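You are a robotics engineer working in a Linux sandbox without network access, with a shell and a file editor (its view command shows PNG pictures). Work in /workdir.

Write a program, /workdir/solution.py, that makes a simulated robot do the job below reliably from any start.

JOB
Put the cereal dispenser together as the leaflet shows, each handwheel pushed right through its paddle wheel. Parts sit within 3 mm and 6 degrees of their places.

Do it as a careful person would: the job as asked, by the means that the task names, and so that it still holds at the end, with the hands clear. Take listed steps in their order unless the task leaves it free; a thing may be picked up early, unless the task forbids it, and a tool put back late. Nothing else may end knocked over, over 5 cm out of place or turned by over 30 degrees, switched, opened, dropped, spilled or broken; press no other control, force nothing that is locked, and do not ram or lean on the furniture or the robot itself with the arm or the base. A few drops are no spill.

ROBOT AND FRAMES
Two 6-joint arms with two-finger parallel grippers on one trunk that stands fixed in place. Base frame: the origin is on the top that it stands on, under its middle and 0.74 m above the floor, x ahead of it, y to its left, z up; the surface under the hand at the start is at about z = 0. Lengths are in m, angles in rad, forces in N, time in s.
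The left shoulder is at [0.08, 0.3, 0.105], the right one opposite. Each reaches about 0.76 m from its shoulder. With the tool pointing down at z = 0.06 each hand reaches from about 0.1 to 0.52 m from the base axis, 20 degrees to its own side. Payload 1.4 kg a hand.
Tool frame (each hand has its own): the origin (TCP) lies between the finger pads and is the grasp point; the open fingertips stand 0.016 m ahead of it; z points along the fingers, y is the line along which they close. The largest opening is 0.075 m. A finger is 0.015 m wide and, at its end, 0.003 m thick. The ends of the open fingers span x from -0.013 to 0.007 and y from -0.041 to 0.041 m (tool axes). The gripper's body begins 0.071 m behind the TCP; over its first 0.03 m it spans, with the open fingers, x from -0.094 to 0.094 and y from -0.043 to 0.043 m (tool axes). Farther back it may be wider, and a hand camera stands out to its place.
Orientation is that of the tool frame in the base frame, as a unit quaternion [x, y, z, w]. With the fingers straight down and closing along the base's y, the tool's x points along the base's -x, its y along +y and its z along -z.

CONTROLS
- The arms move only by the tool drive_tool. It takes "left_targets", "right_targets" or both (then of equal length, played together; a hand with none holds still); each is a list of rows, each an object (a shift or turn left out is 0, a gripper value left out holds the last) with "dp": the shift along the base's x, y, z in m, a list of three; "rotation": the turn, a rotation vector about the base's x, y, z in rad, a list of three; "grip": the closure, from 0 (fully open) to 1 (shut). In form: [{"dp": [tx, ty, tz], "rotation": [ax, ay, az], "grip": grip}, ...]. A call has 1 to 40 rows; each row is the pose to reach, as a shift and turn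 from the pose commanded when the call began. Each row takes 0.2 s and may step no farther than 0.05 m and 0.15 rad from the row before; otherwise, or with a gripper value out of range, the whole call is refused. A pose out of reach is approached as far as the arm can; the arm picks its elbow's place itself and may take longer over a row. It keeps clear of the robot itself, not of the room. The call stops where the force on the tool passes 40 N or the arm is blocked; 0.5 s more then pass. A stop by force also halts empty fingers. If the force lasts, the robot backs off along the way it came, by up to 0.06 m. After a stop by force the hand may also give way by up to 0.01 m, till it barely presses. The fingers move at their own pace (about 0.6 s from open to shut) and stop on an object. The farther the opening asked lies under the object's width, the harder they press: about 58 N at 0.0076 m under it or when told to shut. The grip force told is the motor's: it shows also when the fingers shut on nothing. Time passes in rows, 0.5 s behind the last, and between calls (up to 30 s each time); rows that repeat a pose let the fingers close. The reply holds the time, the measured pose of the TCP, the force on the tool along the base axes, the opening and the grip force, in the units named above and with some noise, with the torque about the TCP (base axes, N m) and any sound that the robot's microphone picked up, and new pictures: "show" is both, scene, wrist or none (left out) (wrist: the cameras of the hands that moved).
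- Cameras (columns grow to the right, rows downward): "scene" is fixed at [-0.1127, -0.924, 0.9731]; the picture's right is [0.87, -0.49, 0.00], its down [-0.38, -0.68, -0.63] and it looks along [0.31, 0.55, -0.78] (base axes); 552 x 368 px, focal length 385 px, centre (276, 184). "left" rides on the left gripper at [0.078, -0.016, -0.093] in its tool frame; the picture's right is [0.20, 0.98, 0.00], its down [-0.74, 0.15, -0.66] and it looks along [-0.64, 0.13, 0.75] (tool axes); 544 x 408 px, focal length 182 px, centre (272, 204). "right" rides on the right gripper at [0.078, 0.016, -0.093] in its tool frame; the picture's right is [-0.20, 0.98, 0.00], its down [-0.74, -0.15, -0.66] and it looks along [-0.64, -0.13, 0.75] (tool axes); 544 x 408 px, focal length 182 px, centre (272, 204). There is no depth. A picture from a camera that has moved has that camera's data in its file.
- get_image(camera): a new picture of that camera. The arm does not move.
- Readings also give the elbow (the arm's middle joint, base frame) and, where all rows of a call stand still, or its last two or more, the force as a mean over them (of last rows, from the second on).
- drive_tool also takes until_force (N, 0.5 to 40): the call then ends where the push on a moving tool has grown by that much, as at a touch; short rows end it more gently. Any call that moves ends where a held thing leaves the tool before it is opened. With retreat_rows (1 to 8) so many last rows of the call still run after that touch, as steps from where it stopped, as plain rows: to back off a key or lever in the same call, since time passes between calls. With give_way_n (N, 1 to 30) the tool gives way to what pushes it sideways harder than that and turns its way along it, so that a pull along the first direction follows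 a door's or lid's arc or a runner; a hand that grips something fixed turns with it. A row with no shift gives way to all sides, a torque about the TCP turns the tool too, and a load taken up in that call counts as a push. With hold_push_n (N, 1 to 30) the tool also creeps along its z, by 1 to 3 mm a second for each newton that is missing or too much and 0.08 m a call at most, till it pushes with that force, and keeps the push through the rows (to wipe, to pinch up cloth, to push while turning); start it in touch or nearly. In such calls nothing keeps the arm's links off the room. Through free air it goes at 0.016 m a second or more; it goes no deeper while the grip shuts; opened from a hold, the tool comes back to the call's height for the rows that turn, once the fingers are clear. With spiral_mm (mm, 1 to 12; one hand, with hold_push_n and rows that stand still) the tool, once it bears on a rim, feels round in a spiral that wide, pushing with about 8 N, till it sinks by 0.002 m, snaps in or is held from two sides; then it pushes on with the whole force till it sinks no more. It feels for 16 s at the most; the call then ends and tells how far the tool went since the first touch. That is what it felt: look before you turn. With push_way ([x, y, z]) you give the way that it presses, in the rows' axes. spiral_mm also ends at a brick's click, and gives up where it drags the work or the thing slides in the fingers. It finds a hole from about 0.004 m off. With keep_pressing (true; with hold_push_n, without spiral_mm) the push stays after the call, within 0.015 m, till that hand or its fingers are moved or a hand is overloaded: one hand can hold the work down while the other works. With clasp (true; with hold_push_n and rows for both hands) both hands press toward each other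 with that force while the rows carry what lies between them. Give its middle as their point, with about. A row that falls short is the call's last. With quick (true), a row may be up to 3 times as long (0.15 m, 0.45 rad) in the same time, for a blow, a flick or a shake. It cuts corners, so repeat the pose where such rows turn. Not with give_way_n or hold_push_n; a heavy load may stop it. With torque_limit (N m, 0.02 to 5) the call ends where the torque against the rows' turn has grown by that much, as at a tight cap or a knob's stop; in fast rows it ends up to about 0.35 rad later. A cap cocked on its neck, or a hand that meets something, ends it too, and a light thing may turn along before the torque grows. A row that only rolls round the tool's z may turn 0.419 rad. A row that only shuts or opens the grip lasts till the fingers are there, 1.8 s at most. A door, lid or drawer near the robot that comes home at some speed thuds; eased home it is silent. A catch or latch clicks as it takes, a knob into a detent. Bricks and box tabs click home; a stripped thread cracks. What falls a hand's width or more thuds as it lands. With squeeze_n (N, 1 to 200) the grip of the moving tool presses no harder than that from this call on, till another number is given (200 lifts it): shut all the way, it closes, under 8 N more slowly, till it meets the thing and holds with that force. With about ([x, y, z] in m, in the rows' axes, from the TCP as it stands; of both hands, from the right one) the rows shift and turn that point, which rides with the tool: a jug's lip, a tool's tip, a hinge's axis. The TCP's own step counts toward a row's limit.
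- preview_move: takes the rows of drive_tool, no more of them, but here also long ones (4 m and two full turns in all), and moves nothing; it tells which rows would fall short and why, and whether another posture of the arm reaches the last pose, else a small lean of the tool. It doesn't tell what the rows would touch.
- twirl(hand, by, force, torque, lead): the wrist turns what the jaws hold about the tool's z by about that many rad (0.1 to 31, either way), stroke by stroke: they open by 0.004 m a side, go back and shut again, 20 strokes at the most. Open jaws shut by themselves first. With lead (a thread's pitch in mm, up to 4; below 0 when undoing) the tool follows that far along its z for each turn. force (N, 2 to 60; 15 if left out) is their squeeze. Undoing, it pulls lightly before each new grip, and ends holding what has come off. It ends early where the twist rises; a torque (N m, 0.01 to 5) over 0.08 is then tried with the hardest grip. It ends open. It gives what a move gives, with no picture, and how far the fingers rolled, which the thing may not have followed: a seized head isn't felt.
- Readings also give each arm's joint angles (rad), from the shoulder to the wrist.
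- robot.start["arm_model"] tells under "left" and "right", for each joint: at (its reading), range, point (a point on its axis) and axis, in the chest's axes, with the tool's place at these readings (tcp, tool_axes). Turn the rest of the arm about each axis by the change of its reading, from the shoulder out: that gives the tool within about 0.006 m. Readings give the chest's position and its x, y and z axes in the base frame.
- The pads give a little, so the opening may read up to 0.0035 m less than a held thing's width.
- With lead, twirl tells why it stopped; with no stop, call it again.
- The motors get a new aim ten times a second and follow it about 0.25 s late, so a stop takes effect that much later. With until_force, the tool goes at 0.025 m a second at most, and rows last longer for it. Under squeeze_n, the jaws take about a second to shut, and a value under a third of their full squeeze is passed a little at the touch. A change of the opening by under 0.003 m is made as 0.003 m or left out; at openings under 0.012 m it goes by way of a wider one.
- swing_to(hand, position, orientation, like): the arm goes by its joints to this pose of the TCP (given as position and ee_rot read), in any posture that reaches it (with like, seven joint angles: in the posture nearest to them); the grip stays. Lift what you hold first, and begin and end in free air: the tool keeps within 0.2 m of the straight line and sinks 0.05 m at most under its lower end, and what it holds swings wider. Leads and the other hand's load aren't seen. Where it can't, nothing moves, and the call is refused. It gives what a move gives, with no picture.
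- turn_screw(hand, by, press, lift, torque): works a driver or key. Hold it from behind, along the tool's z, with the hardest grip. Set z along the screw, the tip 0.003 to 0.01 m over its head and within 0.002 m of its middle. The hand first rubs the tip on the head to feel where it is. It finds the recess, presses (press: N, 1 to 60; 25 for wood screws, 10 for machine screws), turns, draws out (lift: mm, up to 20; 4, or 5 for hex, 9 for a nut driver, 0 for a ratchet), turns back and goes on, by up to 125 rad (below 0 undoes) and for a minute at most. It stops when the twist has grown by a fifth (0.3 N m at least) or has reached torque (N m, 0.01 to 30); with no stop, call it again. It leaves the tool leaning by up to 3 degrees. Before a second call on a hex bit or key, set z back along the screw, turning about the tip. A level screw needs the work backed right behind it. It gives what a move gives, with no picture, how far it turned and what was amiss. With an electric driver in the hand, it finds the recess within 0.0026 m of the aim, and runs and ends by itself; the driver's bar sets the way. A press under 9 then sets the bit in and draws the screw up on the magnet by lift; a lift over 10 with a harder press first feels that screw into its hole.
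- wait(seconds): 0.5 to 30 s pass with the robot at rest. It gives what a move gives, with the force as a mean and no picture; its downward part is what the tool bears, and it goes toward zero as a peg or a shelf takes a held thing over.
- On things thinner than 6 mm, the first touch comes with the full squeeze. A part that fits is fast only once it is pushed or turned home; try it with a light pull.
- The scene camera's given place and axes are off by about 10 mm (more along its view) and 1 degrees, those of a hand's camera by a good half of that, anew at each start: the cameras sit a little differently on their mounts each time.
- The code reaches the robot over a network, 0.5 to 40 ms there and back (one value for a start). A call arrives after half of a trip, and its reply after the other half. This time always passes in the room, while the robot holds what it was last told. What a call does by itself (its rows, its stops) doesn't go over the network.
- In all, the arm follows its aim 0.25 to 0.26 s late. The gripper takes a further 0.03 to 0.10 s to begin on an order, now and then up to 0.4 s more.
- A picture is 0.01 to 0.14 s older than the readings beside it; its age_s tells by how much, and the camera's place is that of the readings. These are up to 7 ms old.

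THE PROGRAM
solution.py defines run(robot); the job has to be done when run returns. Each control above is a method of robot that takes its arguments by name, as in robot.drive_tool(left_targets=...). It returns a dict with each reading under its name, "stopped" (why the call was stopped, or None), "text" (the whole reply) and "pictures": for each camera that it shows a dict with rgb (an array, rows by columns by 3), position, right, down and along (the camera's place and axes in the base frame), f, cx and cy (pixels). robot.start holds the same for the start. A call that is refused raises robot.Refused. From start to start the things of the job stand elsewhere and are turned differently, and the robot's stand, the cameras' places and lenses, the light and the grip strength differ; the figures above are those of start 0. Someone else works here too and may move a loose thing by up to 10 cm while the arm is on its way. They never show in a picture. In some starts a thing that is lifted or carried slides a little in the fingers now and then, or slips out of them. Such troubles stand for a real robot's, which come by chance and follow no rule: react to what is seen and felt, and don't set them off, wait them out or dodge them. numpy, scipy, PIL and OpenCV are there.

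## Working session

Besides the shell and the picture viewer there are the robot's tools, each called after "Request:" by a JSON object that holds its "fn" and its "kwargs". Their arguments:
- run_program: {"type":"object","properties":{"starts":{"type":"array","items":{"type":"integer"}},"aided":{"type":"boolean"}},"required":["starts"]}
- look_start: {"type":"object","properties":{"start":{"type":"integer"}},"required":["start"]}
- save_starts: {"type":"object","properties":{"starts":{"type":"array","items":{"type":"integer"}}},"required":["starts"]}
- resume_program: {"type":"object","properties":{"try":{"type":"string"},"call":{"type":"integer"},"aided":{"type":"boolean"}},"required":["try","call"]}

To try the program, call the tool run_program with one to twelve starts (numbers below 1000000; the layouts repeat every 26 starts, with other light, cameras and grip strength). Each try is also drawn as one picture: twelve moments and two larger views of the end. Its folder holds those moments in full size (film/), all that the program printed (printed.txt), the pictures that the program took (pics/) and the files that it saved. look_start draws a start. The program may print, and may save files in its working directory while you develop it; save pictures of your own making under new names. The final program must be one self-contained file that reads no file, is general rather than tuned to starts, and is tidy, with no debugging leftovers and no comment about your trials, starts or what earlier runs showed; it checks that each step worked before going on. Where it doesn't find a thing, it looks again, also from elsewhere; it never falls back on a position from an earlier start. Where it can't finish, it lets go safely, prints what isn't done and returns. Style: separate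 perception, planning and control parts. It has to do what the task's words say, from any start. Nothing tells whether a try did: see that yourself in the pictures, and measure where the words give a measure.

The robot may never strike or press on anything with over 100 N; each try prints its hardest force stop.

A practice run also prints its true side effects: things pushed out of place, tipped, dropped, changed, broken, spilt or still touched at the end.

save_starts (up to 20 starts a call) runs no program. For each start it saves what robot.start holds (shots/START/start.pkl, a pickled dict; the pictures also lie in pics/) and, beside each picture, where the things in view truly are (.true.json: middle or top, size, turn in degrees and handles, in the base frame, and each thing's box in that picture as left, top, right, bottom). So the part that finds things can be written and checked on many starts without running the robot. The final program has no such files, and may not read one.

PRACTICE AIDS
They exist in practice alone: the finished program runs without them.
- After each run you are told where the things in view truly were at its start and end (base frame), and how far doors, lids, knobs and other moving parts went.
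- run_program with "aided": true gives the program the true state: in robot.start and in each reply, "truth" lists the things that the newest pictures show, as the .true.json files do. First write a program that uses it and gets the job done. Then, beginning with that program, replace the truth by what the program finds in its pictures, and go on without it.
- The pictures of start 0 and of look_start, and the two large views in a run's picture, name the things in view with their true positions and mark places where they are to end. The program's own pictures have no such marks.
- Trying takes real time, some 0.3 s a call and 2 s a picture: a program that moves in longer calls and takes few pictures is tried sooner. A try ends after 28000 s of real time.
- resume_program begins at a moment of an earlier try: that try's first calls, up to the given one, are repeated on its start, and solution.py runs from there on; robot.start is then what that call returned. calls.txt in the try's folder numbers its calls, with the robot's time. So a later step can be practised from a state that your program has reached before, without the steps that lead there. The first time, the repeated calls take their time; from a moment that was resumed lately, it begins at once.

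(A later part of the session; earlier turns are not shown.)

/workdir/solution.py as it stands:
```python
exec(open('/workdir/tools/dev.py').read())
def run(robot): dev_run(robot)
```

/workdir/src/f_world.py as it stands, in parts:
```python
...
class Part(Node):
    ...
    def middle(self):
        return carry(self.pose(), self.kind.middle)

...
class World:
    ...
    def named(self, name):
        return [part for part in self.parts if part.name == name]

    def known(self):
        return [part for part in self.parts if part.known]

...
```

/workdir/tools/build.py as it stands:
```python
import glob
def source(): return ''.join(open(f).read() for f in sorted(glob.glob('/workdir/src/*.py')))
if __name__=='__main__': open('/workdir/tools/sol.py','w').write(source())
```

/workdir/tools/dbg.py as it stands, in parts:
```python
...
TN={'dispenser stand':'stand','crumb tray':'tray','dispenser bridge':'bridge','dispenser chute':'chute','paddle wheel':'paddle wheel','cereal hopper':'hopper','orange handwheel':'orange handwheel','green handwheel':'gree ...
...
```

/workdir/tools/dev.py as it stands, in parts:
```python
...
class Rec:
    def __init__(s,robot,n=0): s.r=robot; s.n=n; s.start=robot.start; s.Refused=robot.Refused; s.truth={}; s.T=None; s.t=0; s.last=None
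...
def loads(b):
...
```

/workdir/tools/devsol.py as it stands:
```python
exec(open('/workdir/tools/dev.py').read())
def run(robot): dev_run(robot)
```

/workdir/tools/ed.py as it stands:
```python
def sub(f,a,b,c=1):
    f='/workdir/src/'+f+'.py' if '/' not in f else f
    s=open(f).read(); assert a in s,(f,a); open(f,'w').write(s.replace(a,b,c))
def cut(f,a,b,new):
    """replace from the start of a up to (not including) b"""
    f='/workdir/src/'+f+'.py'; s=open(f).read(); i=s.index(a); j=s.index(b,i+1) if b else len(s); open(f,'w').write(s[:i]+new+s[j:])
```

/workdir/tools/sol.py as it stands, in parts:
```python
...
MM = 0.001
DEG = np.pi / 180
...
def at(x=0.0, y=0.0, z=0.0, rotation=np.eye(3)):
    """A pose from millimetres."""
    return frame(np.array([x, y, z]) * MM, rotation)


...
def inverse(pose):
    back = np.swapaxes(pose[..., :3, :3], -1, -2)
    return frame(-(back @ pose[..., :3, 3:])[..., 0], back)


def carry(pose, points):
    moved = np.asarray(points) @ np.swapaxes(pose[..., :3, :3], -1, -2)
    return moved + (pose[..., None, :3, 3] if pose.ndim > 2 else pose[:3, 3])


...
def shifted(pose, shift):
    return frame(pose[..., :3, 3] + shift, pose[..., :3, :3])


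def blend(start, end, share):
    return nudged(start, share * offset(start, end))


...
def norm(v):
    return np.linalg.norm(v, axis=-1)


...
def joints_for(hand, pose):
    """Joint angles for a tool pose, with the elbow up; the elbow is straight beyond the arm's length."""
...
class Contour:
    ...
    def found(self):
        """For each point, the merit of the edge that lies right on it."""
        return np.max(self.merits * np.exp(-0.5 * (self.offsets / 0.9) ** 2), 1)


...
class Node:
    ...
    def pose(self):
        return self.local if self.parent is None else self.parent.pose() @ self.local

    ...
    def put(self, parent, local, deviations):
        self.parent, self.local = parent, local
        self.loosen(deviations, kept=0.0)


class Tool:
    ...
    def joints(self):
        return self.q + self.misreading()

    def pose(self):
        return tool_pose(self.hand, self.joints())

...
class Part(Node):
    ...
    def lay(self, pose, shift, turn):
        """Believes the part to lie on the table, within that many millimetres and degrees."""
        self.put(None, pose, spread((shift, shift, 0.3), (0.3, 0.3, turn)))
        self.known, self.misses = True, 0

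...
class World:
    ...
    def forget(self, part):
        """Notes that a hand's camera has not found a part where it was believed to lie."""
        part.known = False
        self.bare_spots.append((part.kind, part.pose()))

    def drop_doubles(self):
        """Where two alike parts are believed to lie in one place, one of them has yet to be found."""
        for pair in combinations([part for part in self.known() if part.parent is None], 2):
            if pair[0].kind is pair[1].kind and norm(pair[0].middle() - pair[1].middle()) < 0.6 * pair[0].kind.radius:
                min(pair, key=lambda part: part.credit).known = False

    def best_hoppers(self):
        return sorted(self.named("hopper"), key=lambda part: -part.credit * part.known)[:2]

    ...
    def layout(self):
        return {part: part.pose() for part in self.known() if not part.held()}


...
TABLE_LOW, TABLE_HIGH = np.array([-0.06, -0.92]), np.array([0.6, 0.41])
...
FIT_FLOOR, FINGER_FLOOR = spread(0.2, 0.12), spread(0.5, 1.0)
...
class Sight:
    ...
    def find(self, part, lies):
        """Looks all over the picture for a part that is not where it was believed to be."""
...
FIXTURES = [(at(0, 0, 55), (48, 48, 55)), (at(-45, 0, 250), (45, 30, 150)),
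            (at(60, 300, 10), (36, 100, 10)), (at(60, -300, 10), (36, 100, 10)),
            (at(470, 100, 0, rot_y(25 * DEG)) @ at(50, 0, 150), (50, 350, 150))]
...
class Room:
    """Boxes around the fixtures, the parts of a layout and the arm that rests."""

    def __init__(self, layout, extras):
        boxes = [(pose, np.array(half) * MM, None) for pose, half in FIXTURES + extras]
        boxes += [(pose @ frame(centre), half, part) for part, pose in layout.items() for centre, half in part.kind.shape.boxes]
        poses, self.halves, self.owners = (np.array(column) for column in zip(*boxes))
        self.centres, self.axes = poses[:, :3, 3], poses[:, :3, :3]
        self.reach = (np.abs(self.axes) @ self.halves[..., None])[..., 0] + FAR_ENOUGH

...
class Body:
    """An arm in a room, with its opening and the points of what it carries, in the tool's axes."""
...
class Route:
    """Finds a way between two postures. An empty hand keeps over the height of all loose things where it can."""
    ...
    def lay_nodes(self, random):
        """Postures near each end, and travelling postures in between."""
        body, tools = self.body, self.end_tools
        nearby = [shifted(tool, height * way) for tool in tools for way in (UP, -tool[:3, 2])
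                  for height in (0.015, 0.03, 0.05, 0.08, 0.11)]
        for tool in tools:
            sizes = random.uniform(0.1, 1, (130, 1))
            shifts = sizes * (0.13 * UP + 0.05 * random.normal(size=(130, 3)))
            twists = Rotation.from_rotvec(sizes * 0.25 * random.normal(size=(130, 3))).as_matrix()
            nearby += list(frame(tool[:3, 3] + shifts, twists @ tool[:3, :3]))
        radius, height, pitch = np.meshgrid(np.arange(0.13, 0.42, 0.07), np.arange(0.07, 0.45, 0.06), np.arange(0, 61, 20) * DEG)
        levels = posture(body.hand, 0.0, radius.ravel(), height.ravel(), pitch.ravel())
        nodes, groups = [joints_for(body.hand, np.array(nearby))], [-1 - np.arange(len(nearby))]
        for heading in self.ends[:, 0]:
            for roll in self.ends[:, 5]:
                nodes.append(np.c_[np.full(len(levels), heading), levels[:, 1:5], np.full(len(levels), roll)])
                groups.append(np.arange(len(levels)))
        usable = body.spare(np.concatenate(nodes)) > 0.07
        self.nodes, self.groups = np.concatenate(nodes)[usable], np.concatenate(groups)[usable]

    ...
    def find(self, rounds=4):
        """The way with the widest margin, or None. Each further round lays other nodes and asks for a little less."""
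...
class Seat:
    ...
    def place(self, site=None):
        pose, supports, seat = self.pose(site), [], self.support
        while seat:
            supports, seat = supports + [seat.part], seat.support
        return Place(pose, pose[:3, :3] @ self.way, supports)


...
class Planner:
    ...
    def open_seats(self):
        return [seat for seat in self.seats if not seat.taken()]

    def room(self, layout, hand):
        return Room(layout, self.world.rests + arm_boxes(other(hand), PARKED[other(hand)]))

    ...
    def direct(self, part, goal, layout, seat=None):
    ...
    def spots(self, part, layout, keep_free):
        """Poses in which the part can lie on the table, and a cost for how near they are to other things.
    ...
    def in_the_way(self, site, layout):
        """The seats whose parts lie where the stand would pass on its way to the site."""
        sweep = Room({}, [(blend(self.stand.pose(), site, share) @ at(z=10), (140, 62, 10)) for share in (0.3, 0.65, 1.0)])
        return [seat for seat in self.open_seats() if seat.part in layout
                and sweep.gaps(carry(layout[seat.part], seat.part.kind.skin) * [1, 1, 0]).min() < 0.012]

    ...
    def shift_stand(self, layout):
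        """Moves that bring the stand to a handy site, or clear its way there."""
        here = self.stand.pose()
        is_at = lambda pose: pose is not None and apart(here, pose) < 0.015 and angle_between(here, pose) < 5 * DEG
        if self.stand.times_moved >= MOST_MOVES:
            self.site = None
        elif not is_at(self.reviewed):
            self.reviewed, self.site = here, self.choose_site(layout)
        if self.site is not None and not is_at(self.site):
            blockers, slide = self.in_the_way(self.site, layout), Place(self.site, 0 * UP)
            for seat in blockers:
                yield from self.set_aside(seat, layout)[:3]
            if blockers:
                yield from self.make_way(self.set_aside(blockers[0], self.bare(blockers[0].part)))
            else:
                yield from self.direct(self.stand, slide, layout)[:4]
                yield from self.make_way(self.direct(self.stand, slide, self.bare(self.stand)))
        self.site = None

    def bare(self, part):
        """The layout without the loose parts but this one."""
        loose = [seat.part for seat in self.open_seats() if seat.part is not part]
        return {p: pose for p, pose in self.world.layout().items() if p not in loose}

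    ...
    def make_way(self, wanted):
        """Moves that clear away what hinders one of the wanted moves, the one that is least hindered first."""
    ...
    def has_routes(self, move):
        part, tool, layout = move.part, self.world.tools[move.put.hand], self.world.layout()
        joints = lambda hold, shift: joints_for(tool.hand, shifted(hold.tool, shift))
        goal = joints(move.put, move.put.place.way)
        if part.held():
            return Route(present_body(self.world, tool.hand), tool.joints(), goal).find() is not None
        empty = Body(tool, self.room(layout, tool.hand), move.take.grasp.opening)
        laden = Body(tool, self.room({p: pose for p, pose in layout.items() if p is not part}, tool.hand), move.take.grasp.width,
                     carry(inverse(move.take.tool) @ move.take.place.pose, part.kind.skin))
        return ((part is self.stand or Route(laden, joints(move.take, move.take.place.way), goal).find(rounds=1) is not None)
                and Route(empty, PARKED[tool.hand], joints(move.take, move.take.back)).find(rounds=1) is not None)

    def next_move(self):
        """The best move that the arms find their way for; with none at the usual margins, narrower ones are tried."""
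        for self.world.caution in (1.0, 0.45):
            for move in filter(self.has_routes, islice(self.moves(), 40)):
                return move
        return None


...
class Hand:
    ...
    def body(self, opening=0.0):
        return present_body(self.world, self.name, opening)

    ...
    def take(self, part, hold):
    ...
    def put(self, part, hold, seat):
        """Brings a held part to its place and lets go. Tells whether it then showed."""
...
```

```bash
cd /workdir; grep -n "+ho\|!ho\|FOUND ho\|LOST ho" runs/083_start374/log.txt | cut -c1-170 | head -20; cat src/g_sight.py
```

```text
2:  0     0  look left  +ho 0.38/396
4:  4     9  look left  +ho 0.56/171 !grli 0.00/0
6:  9    20  look right  !ho 0.28/120
8: 13    25  look right  !grli 0.28/96 +ho 0.39/130
121:122   295  look right  +ho 0.45/152 ch 0.59/245
128:130   309  look right  st 0.48/483 +ho 0.50/181 ch 0.45/217


# ======================================================================================
# Perception: following and finding the parts in a picture
# ======================================================================================

TABLE_LOW, TABLE_HIGH = np.array([-0.06, -0.92]), np.array([0.6, 0.41])
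LEAFLET_X, LEAFLET_Y = 0.47, -0.25
FIT_FLOOR, FINGER_FLOOR = spread(0.2, 0.12), spread(0.5, 1.0)
STRAYS = {"held": [spread((3, 0.4, 3), (0.7, 5, 0.7)), spread((7, 1, 7), (2.5, 14, 2.5))],
          "lying": [spread((3, 3, 0.3), (0.3, 0.3, 3)), spread((10, 10, 0.3), (0.3, 0.3, 10))],
          "seated": [spread(2, 3), spread(6, 8)]}
ENOUGH_SUPPORT = {"haze": 0.3, "steel": 0.33}


def open_table(spots):
    """Whether places on the table are clear of the robot's trunk and of where the leaflet stands."""
    behind = (spots[..., 0] > LEAFLET_X) & (spots[..., 1] > LEAFLET_Y)
    return np.all((spots > TABLE_LOW) & (spots < TABLE_HIGH), -1) & (norm(spots) > 0.07) & ~behind


def convincing(fit, strictness=1.0):
    enough = ENOUGH_SUPPORT.get(fit.shape.colour, 0.33) * strictness
    return fit.size >= 14 and fit.support >= enough and not fit.unproven.any()


class Sight:
    """One picture, from the scene camera or a hand's."""

    def __init__(self, world, name, picture):
        self.world, self.name, self.view, self.camera = world, name, View(picture), world.cameras[name]
        self.tool = world.tools.get(name)
        self.fits = {}

    def seen(self, pose):
        return inverse(self.camera.pose()) @ pose

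    def calibrate_mount(self):
        """Learns from the fingers' outline how the camera sits on its gripper; it is least sure along its view."""
        believed, fingers = self.camera.local, finger_shape(self.name, self.tool.opening)
        held = [Screen(part.kind.shape, self.seen(part.pose())) for part in self.world.known() if part.parent is self.tool]
        deviation = np.sqrt(np.diag(self.world.belief.covariance)[self.camera.slots][2])
        tries = []
        for depth in (0, -1.8, 1.8) if deviation > 3 * MM else (0,):
            self.camera.local = believed @ frame(depth * deviation * UP)
            twists = self.tool.twists() - adjoint(self.camera.local) @ self.camera.twists()
            doubt = self.world.belief.doubt(twists, FINGER_FLOOR)
            tries.append((Fit(self.view, fingers, inverse(self.camera.local), doubt, held), self.camera.local, twists))
        fit, local, twists = max(tries, key=lambda entry: entry[0].evidence)
        self.camera.local = local if convincing(fit, 1.3) else believed
        if convincing(fit, 1.3):
            self.world.belief.learn(twists, fit, FINGER_FLOOR)
        return fit

    def mask_robot(self, cell=4):
        view, balls = self.view, []
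        for hand, tool in self.world.tools.items():
            centres, radii = arm_balls(hand, tool.joints(), tool.opening)
            balls += list(np.c_[centres, radii + 9 * MM][-len(LINK_RADII) if hand == self.name else 0:])
            balls += [np.r_[arm_chain(hand, tool.joints())[0][1], 0.075], np.r_[arm_root(hand) - 0.06 * UP, 0.055]]
        centres, radii = carry(self.seen(at()), np.array(balls)[:, :3]), np.array(balls)[:, 3]
        rays = unit(view.rays(np.mgrid[0:view.size[0]:cell, 0:view.size[1]:cell].T + cell / 2)).astype(np.float32)
        along = rays @ centres.T.astype(np.float32)
        touched = (along > 0) & (along ** 2 > norm(centres) ** 2 - radii ** 2) & (norm(centres) > 1.05 * radii)
        depths = np.where(touched, along * rays[..., 2:], 9.0).min(-1).astype(np.float32)
        depths = cv2.resize(depths, view.size, interpolation=cv2.INTER_NEAREST)
        if self.tool:
            gripper = np.zeros(depths.shape, np.uint8)
            view.paint(gripper, carry(inverse(self.camera.local), finger_shape(self.name, self.tool.opening).triangles), 1)
            depths[cv2.dilate(gripper, np.ones((3, 3), np.uint8)) > 0] = 0
        view.cover_with(depths)

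    def in_view(self, part):
        """Roughly how many pixels across the part looks, or 0 if it is out of the picture."""
        middle = carry(self.seen(part.pose()), part.kind.middle)
        slack = np.arcsin(min(part.kind.radius / norm(middle), 1))
        inside = np.all(np.arctan2(np.abs(middle[:2]), middle[2]) < np.arctan(self.view.size / 2 / self.view.f) + slack)
        return 2 * self.view.f * slack * inside

    def screens(self, part):
        mine = carry(self.seen(part.pose()), part.kind.middle)
        found = []
        for other in self.world.known():
            pose = self.seen(other.pose())
            middle = carry(pose, other.kind.middle)
            gap = norm(unit(middle) - unit(mine)) - other.kind.radius / norm(middle) - part.kind.radius / norm(mine)
            if other is not part and gap < 0.1 and not (part.kind.shape.clear and other.kind is part.kind and other.parent is None):
                found.append(Screen(other.kind.shape, pose))
        return found

    def errors(self, part):
        """The twist of a part against the camera for each of the belief's errors."""
        return part.twists() - adjoint(inverse(self.seen(part.pose()))) @ self.camera.twists()

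    def fit(self, part, stray=np.zeros(6), aligned=False):
        doubt = self.world.belief.doubt(self.errors(part), FIT_FLOOR) + part.looseness(stray)
        fit = Fit(self.view, part.kind.shape, self.seen(part.pose()), doubt, self.screens(part), aligned)
        fit.unproven &= not part.seated()
        return fit

    def learn(self, part, fit):
        self.world.belief.learn(self.errors(part), fit, FIT_FLOOR)
        self.fits[part] = fit
        part.credit += fit.evidence
        if self.tool:
            part.misses, part.sightings = 0, part.sightings + 1
        if part.name == "chute" and not part.seated():
            self.check_holes(part)

    def check_holes(self, chute):
        """A chute looks alike from all four sides but for the holes in two walls, which break their even shading."""
        pose = self.seen(chute.pose())
        screens = [Screen(chute.kind.shape, pose)] + self.screens(chute)
        x, z = np.mgrid[-14:15:2, -10:11:2].reshape(2, -1)
        core, smooth = np.hypot(x, z) < 5, np.c_[x ** 0, x, z, x * x, x * z, z * z]
        for k, turn in enumerate(turns(rot_z, 4)):
            for face, rough, weight in ((29.1, 0.06, 1.0), (25.8, 0.13, 0.4)):
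                spots = carry(pose @ turn, np.c_[x, np.full(len(x), face), HOLE_Z + z] * MM)
                shown, pixels = self.view.shows(spots), self.view.pixels(spots)
                for screen in screens:
                    shown[shown] = ~screen.hides(spots[shown])
                sharpness = np.linalg.svd(np.linalg.lstsq(smooth[:, :3], pixels, rcond=None)[0][1:])[1][1]
                if shown[core].all() and shown.mean() > 0.7 and sharpness > 0.22:
                    shades = self.view.sample(self.view.logs, pixels)
                    uneven = norm(shades - smooth @ np.linalg.lstsq(smooth[shown], shades[shown], rcond=None)[0])[core]
                    vote = 2 * ramp(np.log(np.sqrt(np.mean(uneven ** 2)) / rough + 1e-6), -0.6, 0.6) - 1
                    chute.holes_seen += (-1) ** k * vote * weight * min(sharpness / 0.6, 1)
        if chute.holes_seen < 0:
            chute.turn_axes(ACROSS)
            chute.holes_seen *= -1

    def strays(self, part, fit):
        """Ways in which a part may have moved: its pose against its parent, the doubt of that, and how unlikely it is."""
        here, (near, far) = part.local, STRAYS["held" if part.held() else "seated" if part.parent else "lying"]
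        found = [(here, near, 1), (here, far, 2)] + [(part.home, 0.4 * near, 1)] * part.seated()
        if part.held():
            down = unit(-part.parent.pose()[2, :3] * [1, 0, 1])
            found += [(shifted(here, down * slide * MM), 0.4 * near, 1) for slide in (4, 8)]
        if part.held() and not convincing(fit):
            found += [(turned(rot_y(angle * DEG)) @ here, far, 3) for angle in (-50, -25, 25, 50)]
        if fit.support > 0.2 and (part.held() or not part.kind.shape.clear):
            slides = [here @ frame(axis * slide * MM) for axis in np.eye(3)[fit.unproven] for slide in range(-96, 97, 12)]
            fixed = 1 if part.held() else 2
            found += [(pose, near, 2) for pose in slides if abs(pose[fixed, 3] - here[fixed, 3]) < 0.3 * apart(pose, here)]
        return found

    def track_stray(self, part, fit):
        """Takes the part to have moved if that suits the picture clearly better, along the unproven axes if there are any."""
        merit = (lambda tried: tried.proofs[fit.unproven].min()) if fit.unproven.any() else lambda tried: tried.evidence
        here = part.local
        best, least = (here, np.zeros(6)), max(merit(fit), 0)
        for part.local, stray, unlikely in self.strays(part, fit):
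            if part.parent is None and apart(part.local, here) > 0.02 and not self.world.has_room(part):
                continue
            moved = self.fit(part, stray)
            same_size = min(fit.size / max(moved.size, 1), 1) if convincing(fit, 1.15) else 1
            weighed = (same_size * merit(moved) - 1 - 2 * unlikely) / (1 + 0.12 * unlikely)
            if convincing(moved, 1.15) and moved.size > (80 if part.kind.shape.clear else 30) and weighed > least:
                best, least = (part.local, stray), weighed
        part.local = best[0]
        part.loosen(best[1])
        return self.fit(part) if best[1].any() else fit

    def follow(self, part, watched):
        """Corrects the belief by where the part shows. A watched one, or a loose one that fits badly, may have moved."""
        fit = self.fit(part)
        plain, poor = fit.size > 40 and fit.contour.share_seen > 0.45, not convincing(fit, 1.15)
        if part.seated():
            doubted = watched and (part.suspect or not self.world.bears(part)) and (poor or not part.kind.shape.clear)
        else:
            doubted = watched or plain and poor
        if doubted:
            fit = self.track_stray(part, fit)
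        if self.tool:
            part.belied = fit.size > 40 and not convincing(fit, 0.7)
        if convincing(fit, 0.88 if part.seated() and part.kind.shape.clear and fit.size > 150 else 1.0):
            self.learn(part, fit)
        elif plain:
            part.misses += 1
            part.credit -= 0.2 * fit.size
        return fit

    def unexplained(self, colour, part):
        """The pixels of this colour that belong to neither the robot nor another known part."""
        taken = (self.view.cover < 0.25).astype(np.uint8)
        for other in self.world.known():
            if other is not part and other in self.fits and (other.kind is part.kind or not other.kind.shape.clear):
                self.view.paint(taken, carry(self.seen(other.pose()), other.kind.shape.triangles), 1)
        taken = cv2.dilate(taken, np.ones((5, 5), np.uint8))
        return (self.view.colours[colour] > 0.5) & (taken == 0) & (self.view.cover > 8)

    def on_table(self, pixels, height):
        pose = self.camera.pose()
        rays = self.view.rays(pixels) @ pose[:3, :3].T
        return pose[:3, 3] + rays * ((height - pose[2, 3]) / np.minimum(rays[..., 2:], -1e-3))

    def seeds(self, part, colour, height):
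        """Places at that height over the table where a patch of the colour shows."""
        mask = self.unexplained(colour, part)
        spots = self.on_table(np.c_[columns, rows], height)[:, :2]
        mask[rows, columns] = open_table(spots)
        scale = lambda spot: self.view.f / carry(self.seen(at()), spot)[..., 2].clip(0.05)
        if colour == "haze":
            grid = np.mgrid[0.08:0.57:0.045, -0.8:0.35:0.045, height:1:9].reshape(3, -1).T
            grid = grid[self.view.shows(carry(self.seen(at()), grid)) & (scale(grid) > 270) & open_table(grid[:, :2])]
            pixels = self.view.pixels(carry(self.seen(at()), grid))
            if not len(grid):
                return []
            filled = self.view.sample(cv2.blur(mask.astype(np.float32), (21, 21)), pixels)
            return [grid[k] for k in np.argsort(-filled)[:24] if filled[k] > 0.25]
        _, _, stats, centres = cv2.connectedComponentsWithStats(mask.astype(np.uint8))
        spots = self.on_table(centres[1:], height)
        areas = stats[1:, cv2.CC_STAT_AREA] / scale(spots) ** 2
        fitting = (areas > 1e-4) & (areas < 6 * part.kind.radius ** 2) & (stats[1:, cv2.CC_STAT_AREA] > 15)
        return [spots[k] for k in np.argsort(-areas) if fitting[k]][:6]

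    def guesses(self, part, lies):
        """Poses in which the part might lie by the patches of its colour, the likeliest first."""
        kind, ranked = part.kind, []
        step = np.clip(0.012 / kind.radius, 6 * DEG, 20 * DEG)
        for lie in lies:
            for colour, mark in kind.marks:
                mark = carry(lie, mark)
                for seed in self.seeds(part, colour, mark[2]):
                    distance = carry(self.seen(at()), seed)[2]
                    shifts = shift_grid(np.clip(self.view.f * min(0.5 * kind.radius, 0.03) / distance, 5, 40), 9)
                    best = (0.0, None)
                    for yaw in kind.headings(lie, step):
                        pose = frame(seed - rot_z(yaw) @ mark, rot_z(yaw)) @ lie
                        contour = Contour(self.view, kind.shape, self.seen(pose), [], 50)
                        if contour.share_seen > 0.3 and len(contour.points) > 10:
                            scores = contour.likeness(shifts) / np.sqrt(contour.length.sum())
                            if scores.max() > best[0]:
                                pixel = self.view.pixels(carry(self.seen(at()), seed)) + shifts[scores.argmax()]
                                best = (scores.max(), shifted(pose, self.on_table(pixel, mark[2]) - seed))
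                    if best[1] is not None:
                        ranked.append(best)
        return [pose for _, pose in sorted(ranked, key=lambda guess: -guess[0])]

    def find(self, part, lies):
        """Looks all over the picture for a part that is not where it was believed to be."""
        best, before = None, (part.parent, part.local, part.known, part.misses, self.world.belief.covariance.copy())
        for guess in self.guesses(part, lies)[:2 + len(lies)]:
            part.lay(guess, 8, 6)
            mistaken = not self.tool and any(kind is part.kind and apart(pose, guess) < 0.04 for kind, pose in self.world.bare_spots)
            if not mistaken and self.world.has_room(part):
                fit = self.fit(part, aligned=True)
                likely = convincing(fit, 1.2) and fit.contour.share_seen > 0.3
                if likely and open_table((self.camera.pose() @ fit.pose)[:2, 3]) and (best is None or fit.evidence > best[0].evidence):
                    best = (fit, guess)
        part.parent, part.local, part.known, part.misses, self.world.belief.covariance = before
        if best:
            part.lay(best[1], 100, 30)
            part.sightings = part.credit = part.holes_seen = 0
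            self.learn(part, best[0])
        return best is not None


class Eyes:
    """Takes pictures and keeps the belief about the parts up to date."""

    def __init__(self, robot, world):
        self.robot, self.world, self.views = robot, world, {}

    def would_show(self, hand, tool, parts):
        """How much of each of these parts' edges a hand's camera would see from a tool pose."""
        mount = self.world.cameras[hand].local
        poses = {part: inverse(mount) @ (part.local if part.parent is self.world.tools[hand] else inverse(tool) @ part.pose())
                 for part in self.world.known() if part.parent or part in parts}
        screens = {part: Screen(part.kind.shape, pose) for part, pose in poses.items()}
        return np.array([Contour(self.views[hand], part.kind.shape, poses[part],
                                 [screens[other] for other in screens if other is not part], 40).length.sum() for part in parts])

    def look(self, camera, watched=()):
        return self.study(camera, self.robot.get_image(camera=camera)["pictures"][camera], watched)

    def study(self, camera, picture, watched=()):
        sight = Sight(self.world, camera, picture)
        if sight.tool:
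            sight.calibrate_mount()
        sight.mask_robot()
        self.views[camera] = sight.view
        faint = lambda part: part.kind.shape.colour in ENOUGH_SUPPORT
        for part in sorted(self.world.known(), key=lambda part: (part in watched, faint(part), -sight.in_view(part))):
            if sight.in_view(part) > 15 and (sight.tool or not part.kind.shape.clear):
                sight.follow(part, part in watched)
        absent = set()
        for part in sorted(self.world.parts, key=lambda part: (faint(part), not part.known)):
            if any(other.parent is part for other in sight.fits):
                part.misses = 0
            astray = part.known and part.misses and part.parent is None and part not in sight.fits
            if (astray or not part.known) and (sight.tool or not part.kind.shape.clear):
                if part.kind in absent or not sight.find(part, part.kind.lies if part.fallen else part.kind.lies[:1]):
                    absent.add(part.kind)
                    if part.known and part.misses > 1 and sight.tool:
                        self.world.forget(part)
        self.world.drop_doubles()
        return sight
```

```bash
cd /workdir; export OMP_NUM_THREADS=1 OPENBLAS_NUM_THREADS=1; python3 tools/relook.py 083_start374 4,13,37 1.2
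```

```text
4 br 0.65/402 orli 0.68/111 orha 0.70/46 ch 0.57/51 tr 0.65/20 pawh 0.56/105 grha 0.55/16 st 0.47/145 ho 0.41/186 ho 0.56/171
13 tr 0.72/148 ch 0.62/260 !grli 0.28/96 grha 0.45/54 pawh 0.51/166 st 0.48/578 !ho 0.37/11 ho 0.39/130
37 orli 0.75/114 ho 0.40/114 ho 0.43/205
```

View /workdir/view/a.png

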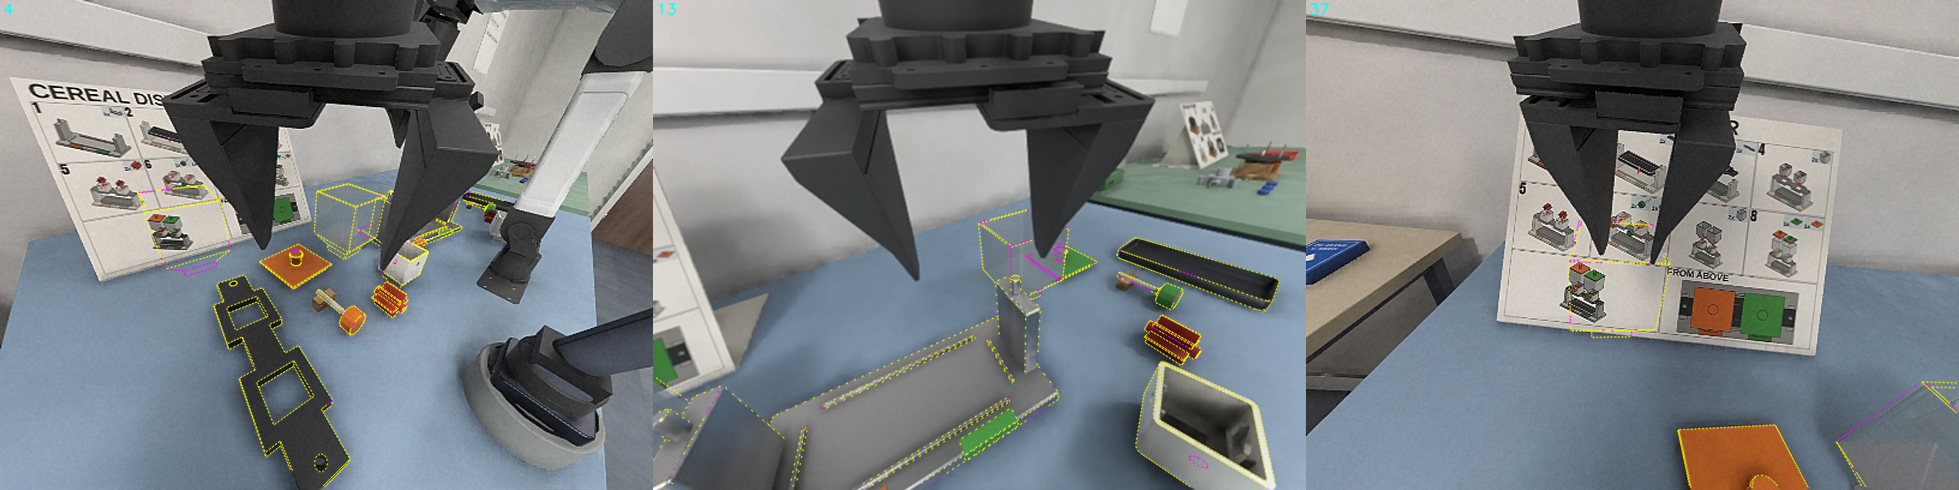

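```bash
cd /workdir; export OMP_NUM_THREADS=1 OPENBLAS_NUM_THREADS=1; cat src/f_world.py | sed -n 95,260p; cat > /tmp/ph.py <<'E'
exec(open('/workdir/tools/dev.py').read())
tot=0; xs=[]
for d in sorted(glob.glob('/workdir/runs/0[5-8]*_start*')):
    if not os.path.exists(d+'/look_0_scene.pkl'): continue
    cps=sorted(int(f.split('_')[-1][:-4]) for f in glob.glob(d+'/cp_*'))
    if not cps: continue
    try: job=loads(open(f'{d}/cp_{cps[0]}.pkl','rb').read()); T=loads(open(d+'/look_0_scene.pkl','rb').read())[4]
    except Exception as e: continue
    if not T: continue
    tot+=1; W=job.world
    xs+=[t['centre'][:2] for t in T if 'cereal hopper' in t['name']]
    for p in W.known():
        c=[np.array(t['centre']) for t in T if TN.get(t['name'])==p.name]
        e=min([norm((x-p.middle())[:2]) for x in c],default=0)
        if e>0.045 and len(c)>=len(W.named(p.name)): print(d[-12:],p.name,(p.middle()/MM).round(),round(e,3),round(p.credit),p.sightings)
print(tot); xs=np.array(xs); print(xs[xs[:,1]>-0.25][:,0].max())
E
python3 /tmp/ph.py
```

```text
    def spare(self, q):
        """The joints' room in a true posture; their stops go by the readings."""
        return joint_room(q - self.misreading())

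    def twists(self):
        out = np.zeros((6, len(self.belief.covariance)))
        out[:, self.slots] = np.tile(jacobian(self.hand, self.joints(), self.pose()), 2)
        return out

    def correct(self, change):
        self.errors += change

    def moved(self, q, opening):
        kept = np.exp(-min(0.02, 4 * norm(q - self.q)) - norm(q - self.q) / 1.2)
        self.errors[6:] *= kept
        changing = slice(self.slots.start + 6, self.slots.stop)
        self.belief.change(changing, kept * np.eye(6), np.diag(self.CHANGING ** 2 * (1 - kept ** 2)))
        self.q, self.opening = q, opening


class Part(Node):
    """A part of the dispenser. Its parent is the tool that holds it or the part that it sits on."""

    def __init__(self, belief, name, kind):
        super().__init__(belief, None, at(), np.zeros(6))
        self.name, self.kind, self.known = name, kind, False
        self.misses = self.sightings = self.credit = self.holes_seen = self.times_moved = 0
        self.grasp = self.home = None
        self.fallen = self.belied = self.suspect = False

    def held(self):
        return isinstance(self.parent, Tool)

    def seated(self):
        return isinstance(self.parent, Part)

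    def middle(self):
        return carry(self.pose(), self.kind.middle)

    def lay(self, pose, shift, turn):
        """Believes the part to lie on the table, within that many millimetres and degrees."""
        self.put(None, pose, spread((shift, shift, 0.3), (0.3, 0.3, turn)))
        self.known, self.misses = True, 0

    def sit(self, support, home, play):
        """Believes the part to sit in its place on another one, which may have shifted a little as it went in."""
        self.put(support, home, play)
        self.home, self.known, self.misses = home, True, 0
        support.loosen(spread((1, 1, 0), (0, 0, 0.3)))

    def tip(self, edge):
        """Allows for a seated part having been pushed along its y, and tipped over an edge that runs along its x."""
        twist = adjoint(edge)[:, 3] * 2.5 * DEG
        self.loosen(spread((0.7, 1.5, 0), (0, 0, 0.7)))
        self.belief.change(self.slots, np.eye(6), np.outer(twist, twist))

    def settle(self):
        """Believes a seated part to stand upright again. Tells how far it was tipped."""
        error, level = offset(self.home, self.local), np.array([1.0, 1, 0, 0, 0, 1])
        self.local = nudged(self.home, level * error)
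        self.belief.change(self.slots, np.diag(level), np.diag(spread(0.3, 0.2) ** 2))
        return norm(error[3:5])

    def unseat(self):
        """Believes the part to hang loosely where it is."""
        self.put(None, self.pose(), spread(2, 2))

    def relabel(self, pose, wanted):
        """Takes that one of its alike orientations which brings the pose nearest to the wanted one."""
        self.turn_axes(self.kind.symmetries[np.argmin(angle_between(pose @ self.kind.symmetries, wanted))])

    def turn_axes(self, turn):
        self.local = self.local @ turn
        self.belief.change(self.slots, adjoint(inverse(turn)), 0.0)

    def overlaps(self, other):
        points = carry(inverse(other.pose()) @ self.pose(), self.kind.skin)
        low, high = other.kind.skin.min(0) + 4 * MM, other.kind.skin.max(0) - 4 * MM
        return np.mean(np.all((points > low - [0, 0, 0.01]) & (points < high), 1)) > 0.12


def joints_read(reply, hand):
    """The posture as the motors read it; the tool's pose tells it more steadily than the joints' angles."""
    return joints_for(hand, frame(reply[hand + "_position"], Rotation.from_quat(reply[hand + "_ee_rot"]).as_matrix()))


SPARE_HOPPERS = 2


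class World:
    """Everything that is believed. At first it has room for more hoppers than there are, as they are easily mistaken."""

    def __init__(self, start):
        self.belief = Belief()
        self.tools = {hand: Tool(self.belief, hand, joints_read(start, hand), start[hand + "_finger_gap"]) for hand in SIDES}
        self.cameras = {"scene": Node(self.belief, None, View(start["pictures"]["scene"]).told_pose, spread((9, 9, 15), 1.0))}
        for hand, tool in self.tools.items():
            mount = inverse(tool.pose()) @ View(start["pictures"][hand]).told_pose
            self.cameras[hand] = Node(self.belief, tool, mount, spread((4.5, 4.5, 7), 0.55))
        chute, paddle, hopper = chute_kind(), paddle_kind(), hopper_kind()
        kinds = [("stand", stand_kind()), ("tray", tray_kind()), ("bridge", bridge_kind())]
        for colour in ("orange", "green"):
            kinds += [("chute", chute), ("paddle wheel", paddle), ("hopper", hopper),
                      (colour + " handwheel", handwheel_kind(colour)), (colour + " lid", lid_kind(colour))]
        self.parts = [Part(self.belief, name, kind) for name, kind in kinds + SPARE_HOPPERS * [("hopper", hopper)]]
        self.rests, self.setbacks, self.bare_spots, self.caution = [], [], [], 1.0

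    def note(self, reply):
        for hand, tool in self.tools.items():
            tool.moved(joints_read(reply, hand), reply[hand + "_finger_gap"])

    def named(self, name):
        return [part for part in self.parts if part.name == name]

    def known(self):
        return [part for part in self.parts if part.known]

    def held(self):
        return [part for part in self.parts if part.held()]

    def bears(self, part):
        return any(other.parent is part for other in self.parts)

    def has_room(self, part):
        """Whether a part on the table would be clear of the other parts where it is believed to lie."""
        others = [other for other in self.known() if other is not part and not other.held() and not other.misses]
        return not any(part.overlaps(other) or other.overlaps(part) for other in others)

    def lose(self, part):
        """Believes a part to have fallen from where it was, with all that it bore."""
        for other in self.parts:
            if other.parent is part:
                self.lose(other)
        part.put(None, part.pose(), spread(50, 30))
        part.known, part.fallen = False, True

    def forget(self, part):
        """Notes that a hand's camera has not found a part where it was believed to lie."""
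        part.known = False
        self.bare_spots.append((part.kind, part.pose()))

    def drop_doubles(self):
        """Where two alike parts are believed to lie in one place, one of them has yet to be found."""
        for pair in combinations([part for part in self.known() if part.parent is None], 2):
            if pair[0].kind is pair[1].kind and norm(pair[0].middle() - pair[1].middle()) < 0.6 * pair[0].kind.radius:
                min(pair, key=lambda part: part.credit).known = False

    def best_hoppers(self):
        return sorted(self.named("hopper"), key=lambda part: -part.credit * part.known)[:2]

    def drop_spares(self):
        self.parts = [part for part in self.parts if part.name != "hopper" or part in self.best_hoppers()]

    def missing(self):
        """The parts whose places are not known for sure."""
        parts = [part for part in self.parts if part.name != "hopper"] + self.best_hoppers()
        return [part for part in parts if not part.known or part.misses and part.parent is None or part.sightings < 1 + part.kind.shape.clear]

    def layout(self):
        return {part: part.pose() for part in self.known() if not part.held()}
069_start325 hopper [417. 110.  65.] 0.124 57 1
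083_start374 hopper [473. 173.  65.] 0.289 148 4
083_start381 stand [ 319. -275.   67.] 0.083 694 3
98
0.426
```

```bash
cd /workdir; export OMP_NUM_THREADS=1 OPENBLAS_NUM_THREADS=1; cp -r src old/src083; cat > /tmp/e.py <<'E'
exec(open('/workdir/tools/ed.py').read())
sub('j_room','''    def __init__(self, layout, extras):
        boxes = [(pose, np.array(half) * MM, None) for pose, half in FIXTURES + extras]''','''    def __init__(self, layout, extras, fixed=True):
        boxes = [(pose, np.array(half) * MM, None) for pose, half in FIXTURES * fixed + extras]''')
sub('k_plan','''        sweep = Room({}, [(blend(self.stand.pose(), site, share) @ at(z=10), (140, 62, 10)) for share in (0.3, 0.65, 1.0)])''',
'''        sweep = Room({}, [(blend(self.stand.pose(), site, share) @ at(z=10), (140, 62, 10)) for share in (0.3, 0.65, 1.0)], fixed=False)''')
sub('k_plan','''                yield from self.make_way(self.direct(self.stand, slide, self.bare(self.stand)))
''','''                yield from self.make_way(self.direct(self.stand, slide, self.bare(self.stand)))
            self.reviewed = None
''')
sub('j_room','''        nodes, groups = [joints_for(body.hand, np.array(nearby))], [-1 - np.arange(len(nearby))]
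''','''        bends = random.uniform(0.1, 1, (100, 1, 1)) * 0.25 * random.normal(size=(100, 2, 6))
        nodes = [np.concatenate([joints_for(body.hand, np.array(nearby)), *(self.ends + bends)])]
        groups = [-1 - np.arange(len(nodes[0]))]
''')
E
cat tools/ed.py; python3 /tmp/e.py; python3 tools/build.py;  cat > /tmp/t374.py <<'E'
exec(open('/workdir/tools/dev.py').read())
job=loads(open(f'/workdir/runs/083_start374/cp_273.pkl','rb').read()); P_=job.planner; W=job.world
seat=P_.open_seats()[0]; lay=W.layout(); part=seat.part
W.caution=0.45
for move in P_.direct(seat.part,seat.place(),lay,seat):
    tool=W.tools['right']; joints=lambda hold,shift: joints_for('right',shifted(hold.tool,shift))
    laden=Body(tool,P_.room({p:pose for p,pose in lay.items() if p is not part},'right'),move.take.grasp.width,carry(inverse(move.take.tool)@move.take.place.pose,part.kind.skin))
    goal=joints(move.put,move.put.place.way)
    r=Route(laden,joints(move.take,move.take.place.way),goal); t=time.time()
    print('goal',(goal/DEG).round(),[r.find(rounds=k) is not None for k in (1,2,4)],time.time()-t)
W.caution=1; P_.reviewed=None; t=time.time(); m=P_.next_move(); print(m.part.name,m.take.hand,m.cost,m.put.place.pose[:2,3],P_.site,time.time()-t, m.take.grasp.pose.round(3))
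E
python3 /tmp/t374.py
```

```text
def sub(f,a,b,c=1):
    f='/workdir/src/'+f+'.py' if '/' not in f else f
    s=open(f).read(); assert a in s,(f,a); open(f,'w').write(s.replace(a,b,c))
def cut(f,a,b,new):
    """replace from the start of a up to (not including) b"""
    f='/workdir/src/'+f+'.py'; s=open(f).read(); i=s.index(a); j=s.index(b,i+1) if b else len(s); open(f,'w').write(s[:i]+new+s[j:])
goal [-40. -54. 124.  84.  75. -27.] [True, True, True] 1.2621703147888184
goal [-28. -46. 121.  86.  84. -18.] [False, False, True] 3.1868300437927246
goal [-23. -37. 118.  89.  88. -13.] [False, False, True] 2.7615699768066406
green handwheel right 5.034571492925041 [ 0.18 -0.58] None 4.795668840408325 [[-0.    1.    0.   -0.  ]
 [ 1.    0.    0.   -0.03]
 [ 0.    0.   -1.    0.01]
 [ 0.    0.    0.    1.  ]]
```

```bash
cd /workdir; grep -h "TROUBLE.*\(has moved\|not where\)" runs/06[0-9]*/log.txt runs/07*/log.txt runs/08*/log.txt | cut -c1-90 | sort -n | awk '{printf "%s(%s %s) ", $1,$5,$6} END {print ""}'; grep -l "stand has moved" runs/0[5-8]*/log.txt; head -22 runs/083_start381/log.txt | cut -c1-150
```

```text
19(bridge has) 19(hopper has) 21(chute has) 21(bridge has) 22(hopper has) 25(hopper has) 36(hopper has) 37(hopper has) 37(hopper has) 40(stand has) 40(stand has) 40(stand has) 54(bridge has) 57(bridge is) 57(stand has) 68(hopper is) 77(stand has) 85(stand has) 113(bridge is) 118(bridge is) 191(paddle wheel) 198(paddle wheel) 209(bridge is) 222(chute has) 259(bridge has) 269(paddle wheel) 355(hopper has) 380(chute has) 390(hopper is) 400(hopper is) 406(chute is) 408(hopper has) 430(hopper has) 433(hopper is) 436(hopper has) 441(hopper is) 448(hopper is) 449(hopper has) 450(hopper is) 455(hopper is) 462(hopper is) 469(hopper has) 472(hopper has) 475(hopper is) 478(hopper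 has) 479(hopper is) 494(hopper is) 513(hopper is) 516(hopper is) 536(hopper is) 546(hopper has) 551(hopper is) 561(hopper has) 562(hopper is) 568(hopper has) 579(hopper is) 599(hopper is) 622(hopper is) 628(hopper is) 663(hopper is) 666(hopper has) 671(hopper has) 706(hopper is) 721(hopper is) 731(hopper has) 735(hopper has) 751(hopper is) 764(hopper is) 787(hopper is) 787(hopper is) 816(hopper is) 818(hopper is) 839(hopper has) 862(hopper has) 875(hopper is) 884(hopper has) 913(hopper is) 944(hopper is) 952(hopper is) 955(hopper has) 997(hopper is) 1001(hopper has) 1010(hopper is) 1019(hopper has) 1026(hopper is) 1062(hopper is) 1071(hopper is) 1080(hopper is) 1089(hopper is) 1098(hopper is) 1107(hopper is) 1116(hopper is) 1125(hopper is) 1134(hopper is) 1143(hopper is) 1152(hopper is) 1161(hopper is) 1170(hopper is) 1179(hopper is) 1188(hopper is) 1197(hopper is) 1206(hopper is) 1214(hopper is) 1222(hopper is) 1230(hopper is) 1236(hopper is) 1243(hopper is) 1251(hopper is) 1257(hopper is) 1264(hopper is) 1272(hopper is) 1278(hopper is) 1285(hopper is) 3101(chute is) 3141(chute is) 3229(chute is) 
runs/053_start288/log.txt
runs/057_start291/log.txt
runs/060_start305/log.txt
runs/069_start328/log.txt
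runs/069_start330/log.txt
runs/070_start346/log.txt
runs/070_start347/log.txt
runs/073_start361/log.txt
  0     0  look scene  +st 0.52/221 +tr 0.68/94 +br 0.69/189 +ch 0.62/73 +pawh 0.58/64 +orha 0.66/29 +orli 0.60/74 +ch 0.60/69 +pawh 0.52/62 +grha 0.6
  0     0  look left 
  0     0  look right  +ho 0.40/306 !grli 0.01/183
  4    10  look left  +ho 0.53/171 !grli 0.00/0 +ho 0.45/206
  6    13  look left 
  9    20  look right 
 11    23  look right  +st 0.51/777 !grli 0.00/0
 13    27  look right 
 15    29  look right 
 17    32  look scene 
 17    32 CHECKPOINT 
 17    32 MOVE tray right 0.4 seat [-79.  37.  77.  64.  90. 104.] [ 12.  10. 112.  57.  90. -76.] plan 4s
 19    39  look right  tr 0.59/246
 21    44  look right  tr 0.49/202
 22    48   glide err [-0.1  1.4  0.3] [0.  0.1 0.1] F [0.2, 1.3, -0.4]
 23    48   grip 0 -> 2.3
 24    51   glide err [-0.3  1.2 -6.9] [ 1.   0.3 -0. ] F [2.2, -3.6, 0.3]
 25    51  look right  tr 0.55/162
 28    64  look scene 
 29    64  look right  !st 0.00/0 tr 0.87/160
 31    67  look right  st 0.73/66 tr 0.87/160
 33    73   glide err [-0.8 -1.3  0.6] [-0.   0.4 -0.2] F [-0.4, -1.2, -0.8]
```

```bash
cd /workdir; export OMP_NUM_THREADS=1 OPENBLAS_NUM_THREADS=1; cat > /tmp/e.py <<'E'
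exec(open('/workdir/tools/ed.py').read())
sub('k_plan','''joints(move.take, move.take.place.way), goal).find(rounds=1) is not None)''','''joints(move.take, move.take.place.way), goal).find(rounds) is not None)''')
sub('k_plan','''        goal = joints(move.put, move.put.place.way)
''','''        goal, rounds = joints(move.put, move.put.place.way), 3 if move.seat else 1
''')
sub('f_world','''    def best_hoppers(self):
        return sorted(self.named("hopper"), key=lambda part: -part.credit * part.known)[:2]
''','''    def best_hoppers(self):
        """The two likeliest; one that seems to stand right at the leaflet may be no more than the lines printed on it."""
        merit = lambda part: part.credit * part.known * (1 if open_table(part.middle()[:2], 0.035) else 0.1)
        return sorted(self.named("hopper"), key=merit, reverse=True)[:2]
''')
cut('g_sight','TABLE_LOW, TABLE_HIGH =','FIT_FLOOR, FINGER_FLOOR','')
cut('g_sight','def open_table(spots):','def convincing','')
sub('f_world','''SPARE_HOPPERS = 2
''','''TABLE_LOW, TABLE_HIGH = np.array([-0.06, -0.92]), np.array([0.6, 0.41])
LEAFLET_X, LEAFLET_Y, SPARE_HOPPERS = 0.47, -0.25, 2


def open_table(spots, margin=0.0):
    """Whether places on the table are clear of the robot's trunk and, by the margin, of where the leaflet stands."""
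    behind = (spots[..., 0] > LEAFLET_X - margin) & (spots[..., 1] > LEAFLET_Y)
    return np.all((spots > TABLE_LOW) & (spots < TABLE_HIGH), -1) & (norm(spots) > 0.07) & ~behind
''')
sub('f_world','''    def drop_doubles(self):
        """Where two alike parts are believed to lie in one place, one of them has yet to be found."""
''','''    def drop_phantoms(self):
        """A hopper cannot stand in the leaflet, and of two alike parts that seem to lie in one place one has yet to be found."""
        for part in self.named("hopper"):
            if part.known and part.parent is None and not open_table(part.middle()[:2], -0.015):
                self.forget(part)
''')
sub('g_sight','drop_doubles','drop_phantoms')
E
python3 /tmp/e.py; python3 tools/build.py; grep -n "drop_doubles" -r src tools/*.py | grep -v sol.py; python3 /tmp/t374.py; sed -n 1,14p src/g_sight.py; sed -n 88,112p src/k_plan.py >/dev/null; grep -n "def has_routes" -A14 src/k_plan.py
```

```text
goal [-40. -54. 124.  84.  75. -27.] [True, True, True] 1.339789867401123
goal [-28. -46. 121.  86.  84. -18.] [False, False, True] 3.1939990520477295
goal [-23. -37. 118.  89.  88. -13.] [False, False, True] 2.903154134750366
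green handwheel right 4.009099601107358 [ 0.25 -0.36] None 2.1751973628997803 [[-0.   -1.    0.   -0.  ]
 [-0.94  0.    0.34 -0.04]
 [-0.34  0.   -0.94  0.01]
 [ 0.    0.    0.    1.  ]]


# ======================================================================================
# Perception: following and finding the parts in a picture
# ======================================================================================

FIT_FLOOR, FINGER_FLOOR = spread(0.2, 0.12), spread(0.5, 1.0)
STRAYS = {"held": [spread((3, 0.4, 3), (0.7, 5, 0.7)), spread((7, 1, 7), (2.5, 14, 2.5))],
          "lying": [spread((3, 3, 0.3), (0.3, 0.3, 3)), spread((10, 10, 0.3), (0.3, 0.3, 10))],
          "seated": [spread(2, 3), spread(6, 8)]}
ENOUGH_SUPPORT = {"haze": 0.3, "steel": 0.33}


def convincing(fit, strictness=1.0):
491:    def has_routes(self, move):
492-        part, tool, layout = move.part, self.world.tools[move.put.hand], self.world.layout()
493-        joints = lambda hold, shift: joints_for(tool.hand, shifted(hold.tool, shift))
494-        goal, rounds = joints(move.put, move.put.place.way), 3 if move.seat else 1
495-        if part.held():
496-            return Route(present_body(self.world, tool.hand), tool.joints(), goal).find() is not None
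497-        empty = Body(tool, self.room(layout, tool.hand), move.take.grasp.opening)
498-        laden = Body(tool, self.room({p: pose for p, pose in layout.items() if p is not part}, tool.hand), move.take.grasp.width,
499-                     carry(inverse(move.take.tool) @ move.take.place.pose, part.kind.skin))
500-        return ((part is self.stand or Route(laden, joints(move.take, move.take.place.way), goal).find(rounds) is not None)
501-                and Route(empty, PARKED[tool.hand], joints(move.take, move.take.back)).find(rounds=1) is not None)
502-
503-    def next_move(self):
504-        """The best move that the arms find their way for; with none at the usual margins, narrower ones are tried."""
505-        for self.world.caution in (1.0, 0.45):
```

```bash
cd /workdir; tools/rs 083_start374 273 1
```

```text
(no output)
```

Request:
{"fn": "resume_program", "kwargs": {"try": "083_start374", "call": 273, "aided": true}}

```text
start 374: the program ran to its end; ended at 644 s after 24 calls; force stops 0; side effects: cd knob1 is still touched; picture: runs/084_start374/film.png
truly, at the start (base frame, m): dispenser stand middle [0.281, -0.296, 0.065], turned -99.0 degrees; crumb tray middle [0.199, -0.778, 0.01], turned 1.0 degrees; dispenser bridge middle [0.236, 0.173, 0.006], turned -8.0 degrees; dispenser chute middle [0.205, -0.094, 0.033], turned -95.0 degrees; paddle wheel middle [0.174, -0.014, 0.019], turned -92.0 degrees; orange handwheel middle [0.217, 0.062, 0.017], turned -90.0 degrees; cereal hopper middle [0.332, -0.08, 0.065], turned -87.0 degrees; orange hopper lid middle [0.347, 0.04, 0.016], turned -86.0 degrees; dispenser chute middle [0.112, -0.474, 0.033], turned -74.0 degrees; paddle wheel middle [0.156, -0.579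, 0.019], turned -93.0 degrees; green handwheel middle [0.217, -0.662, 0.017], turned -90.0 degrees; cereal hopper middle [0.347, -0.515, 0.065], turned -90.0 degrees; green hopper lid middle [0.361, -0.64, 0.016], turned -96.0 degrees; dispenser leaflet middle [0.586, 0.094, 0.133], turned -93.0 degrees; card deck middle [0.585, 0.62, 0.01], turned -83.0 degrees
truly, at the end (base frame, m): dispenser stand middle [0.281, -0.296, 0.065], turned -99.0 degrees; crumb tray middle [0.28, -0.297, 0.026], turned -99.0 degrees; dispenser bridge middle [0.281, -0.296, 0.116], turned 81.0 degrees; dispenser chute middle [0.292, -0.236, 0.139], turned -99.0 degrees; paddle wheel middle [0.292, -0.236, 0.157], turned -98.0 degrees; orange handwheel middle [0.281, -0.235, 0.157], turned -103.0 degrees; cereal hopper middle [0.332, -0.08, 0.065], turned -87.0 degrees; orange hopper lid middle [0.347, 0.04, 0.016], turned -86.0 degrees; dispenser chute middle [0.272, -0.355, 0.139], turned -99.0 degrees; paddle wheel middle [0.272, -0.354, 0.157], turned -99.0 degrees; green handwheel middle [0.198, -0.342, 0.157], turned -99.0 degrees; cereal hopper middle [0.347, -0.515, 0.065], turned -90.0 degrees; green hopper lid middle [0.361, -0.64, 0.016], turned -96.0 degrees
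```

```bash
cd /workdir; grep "MOVE\|FEED\|circle\|DONE\|TROUBLE\|verify" runs/084*/log.txt | cut -c1-200; cp tools/devsol.py solution.py
```

```text
273     0 MOVE green handwheel right 4.0 seat [-77.  23.  96.  54.  70. -75.] [-20. -32. 116.  75.  86. -10.] plan 2s
294   642 TROUBLE it does not show how the green handwheel sits in the fingers T [ 58.4 -74.8 156. ] yaw 0 tilt 89 z [0.139, 0.174] bel [0. 1. 2.] st [0.281, -0.296]
```

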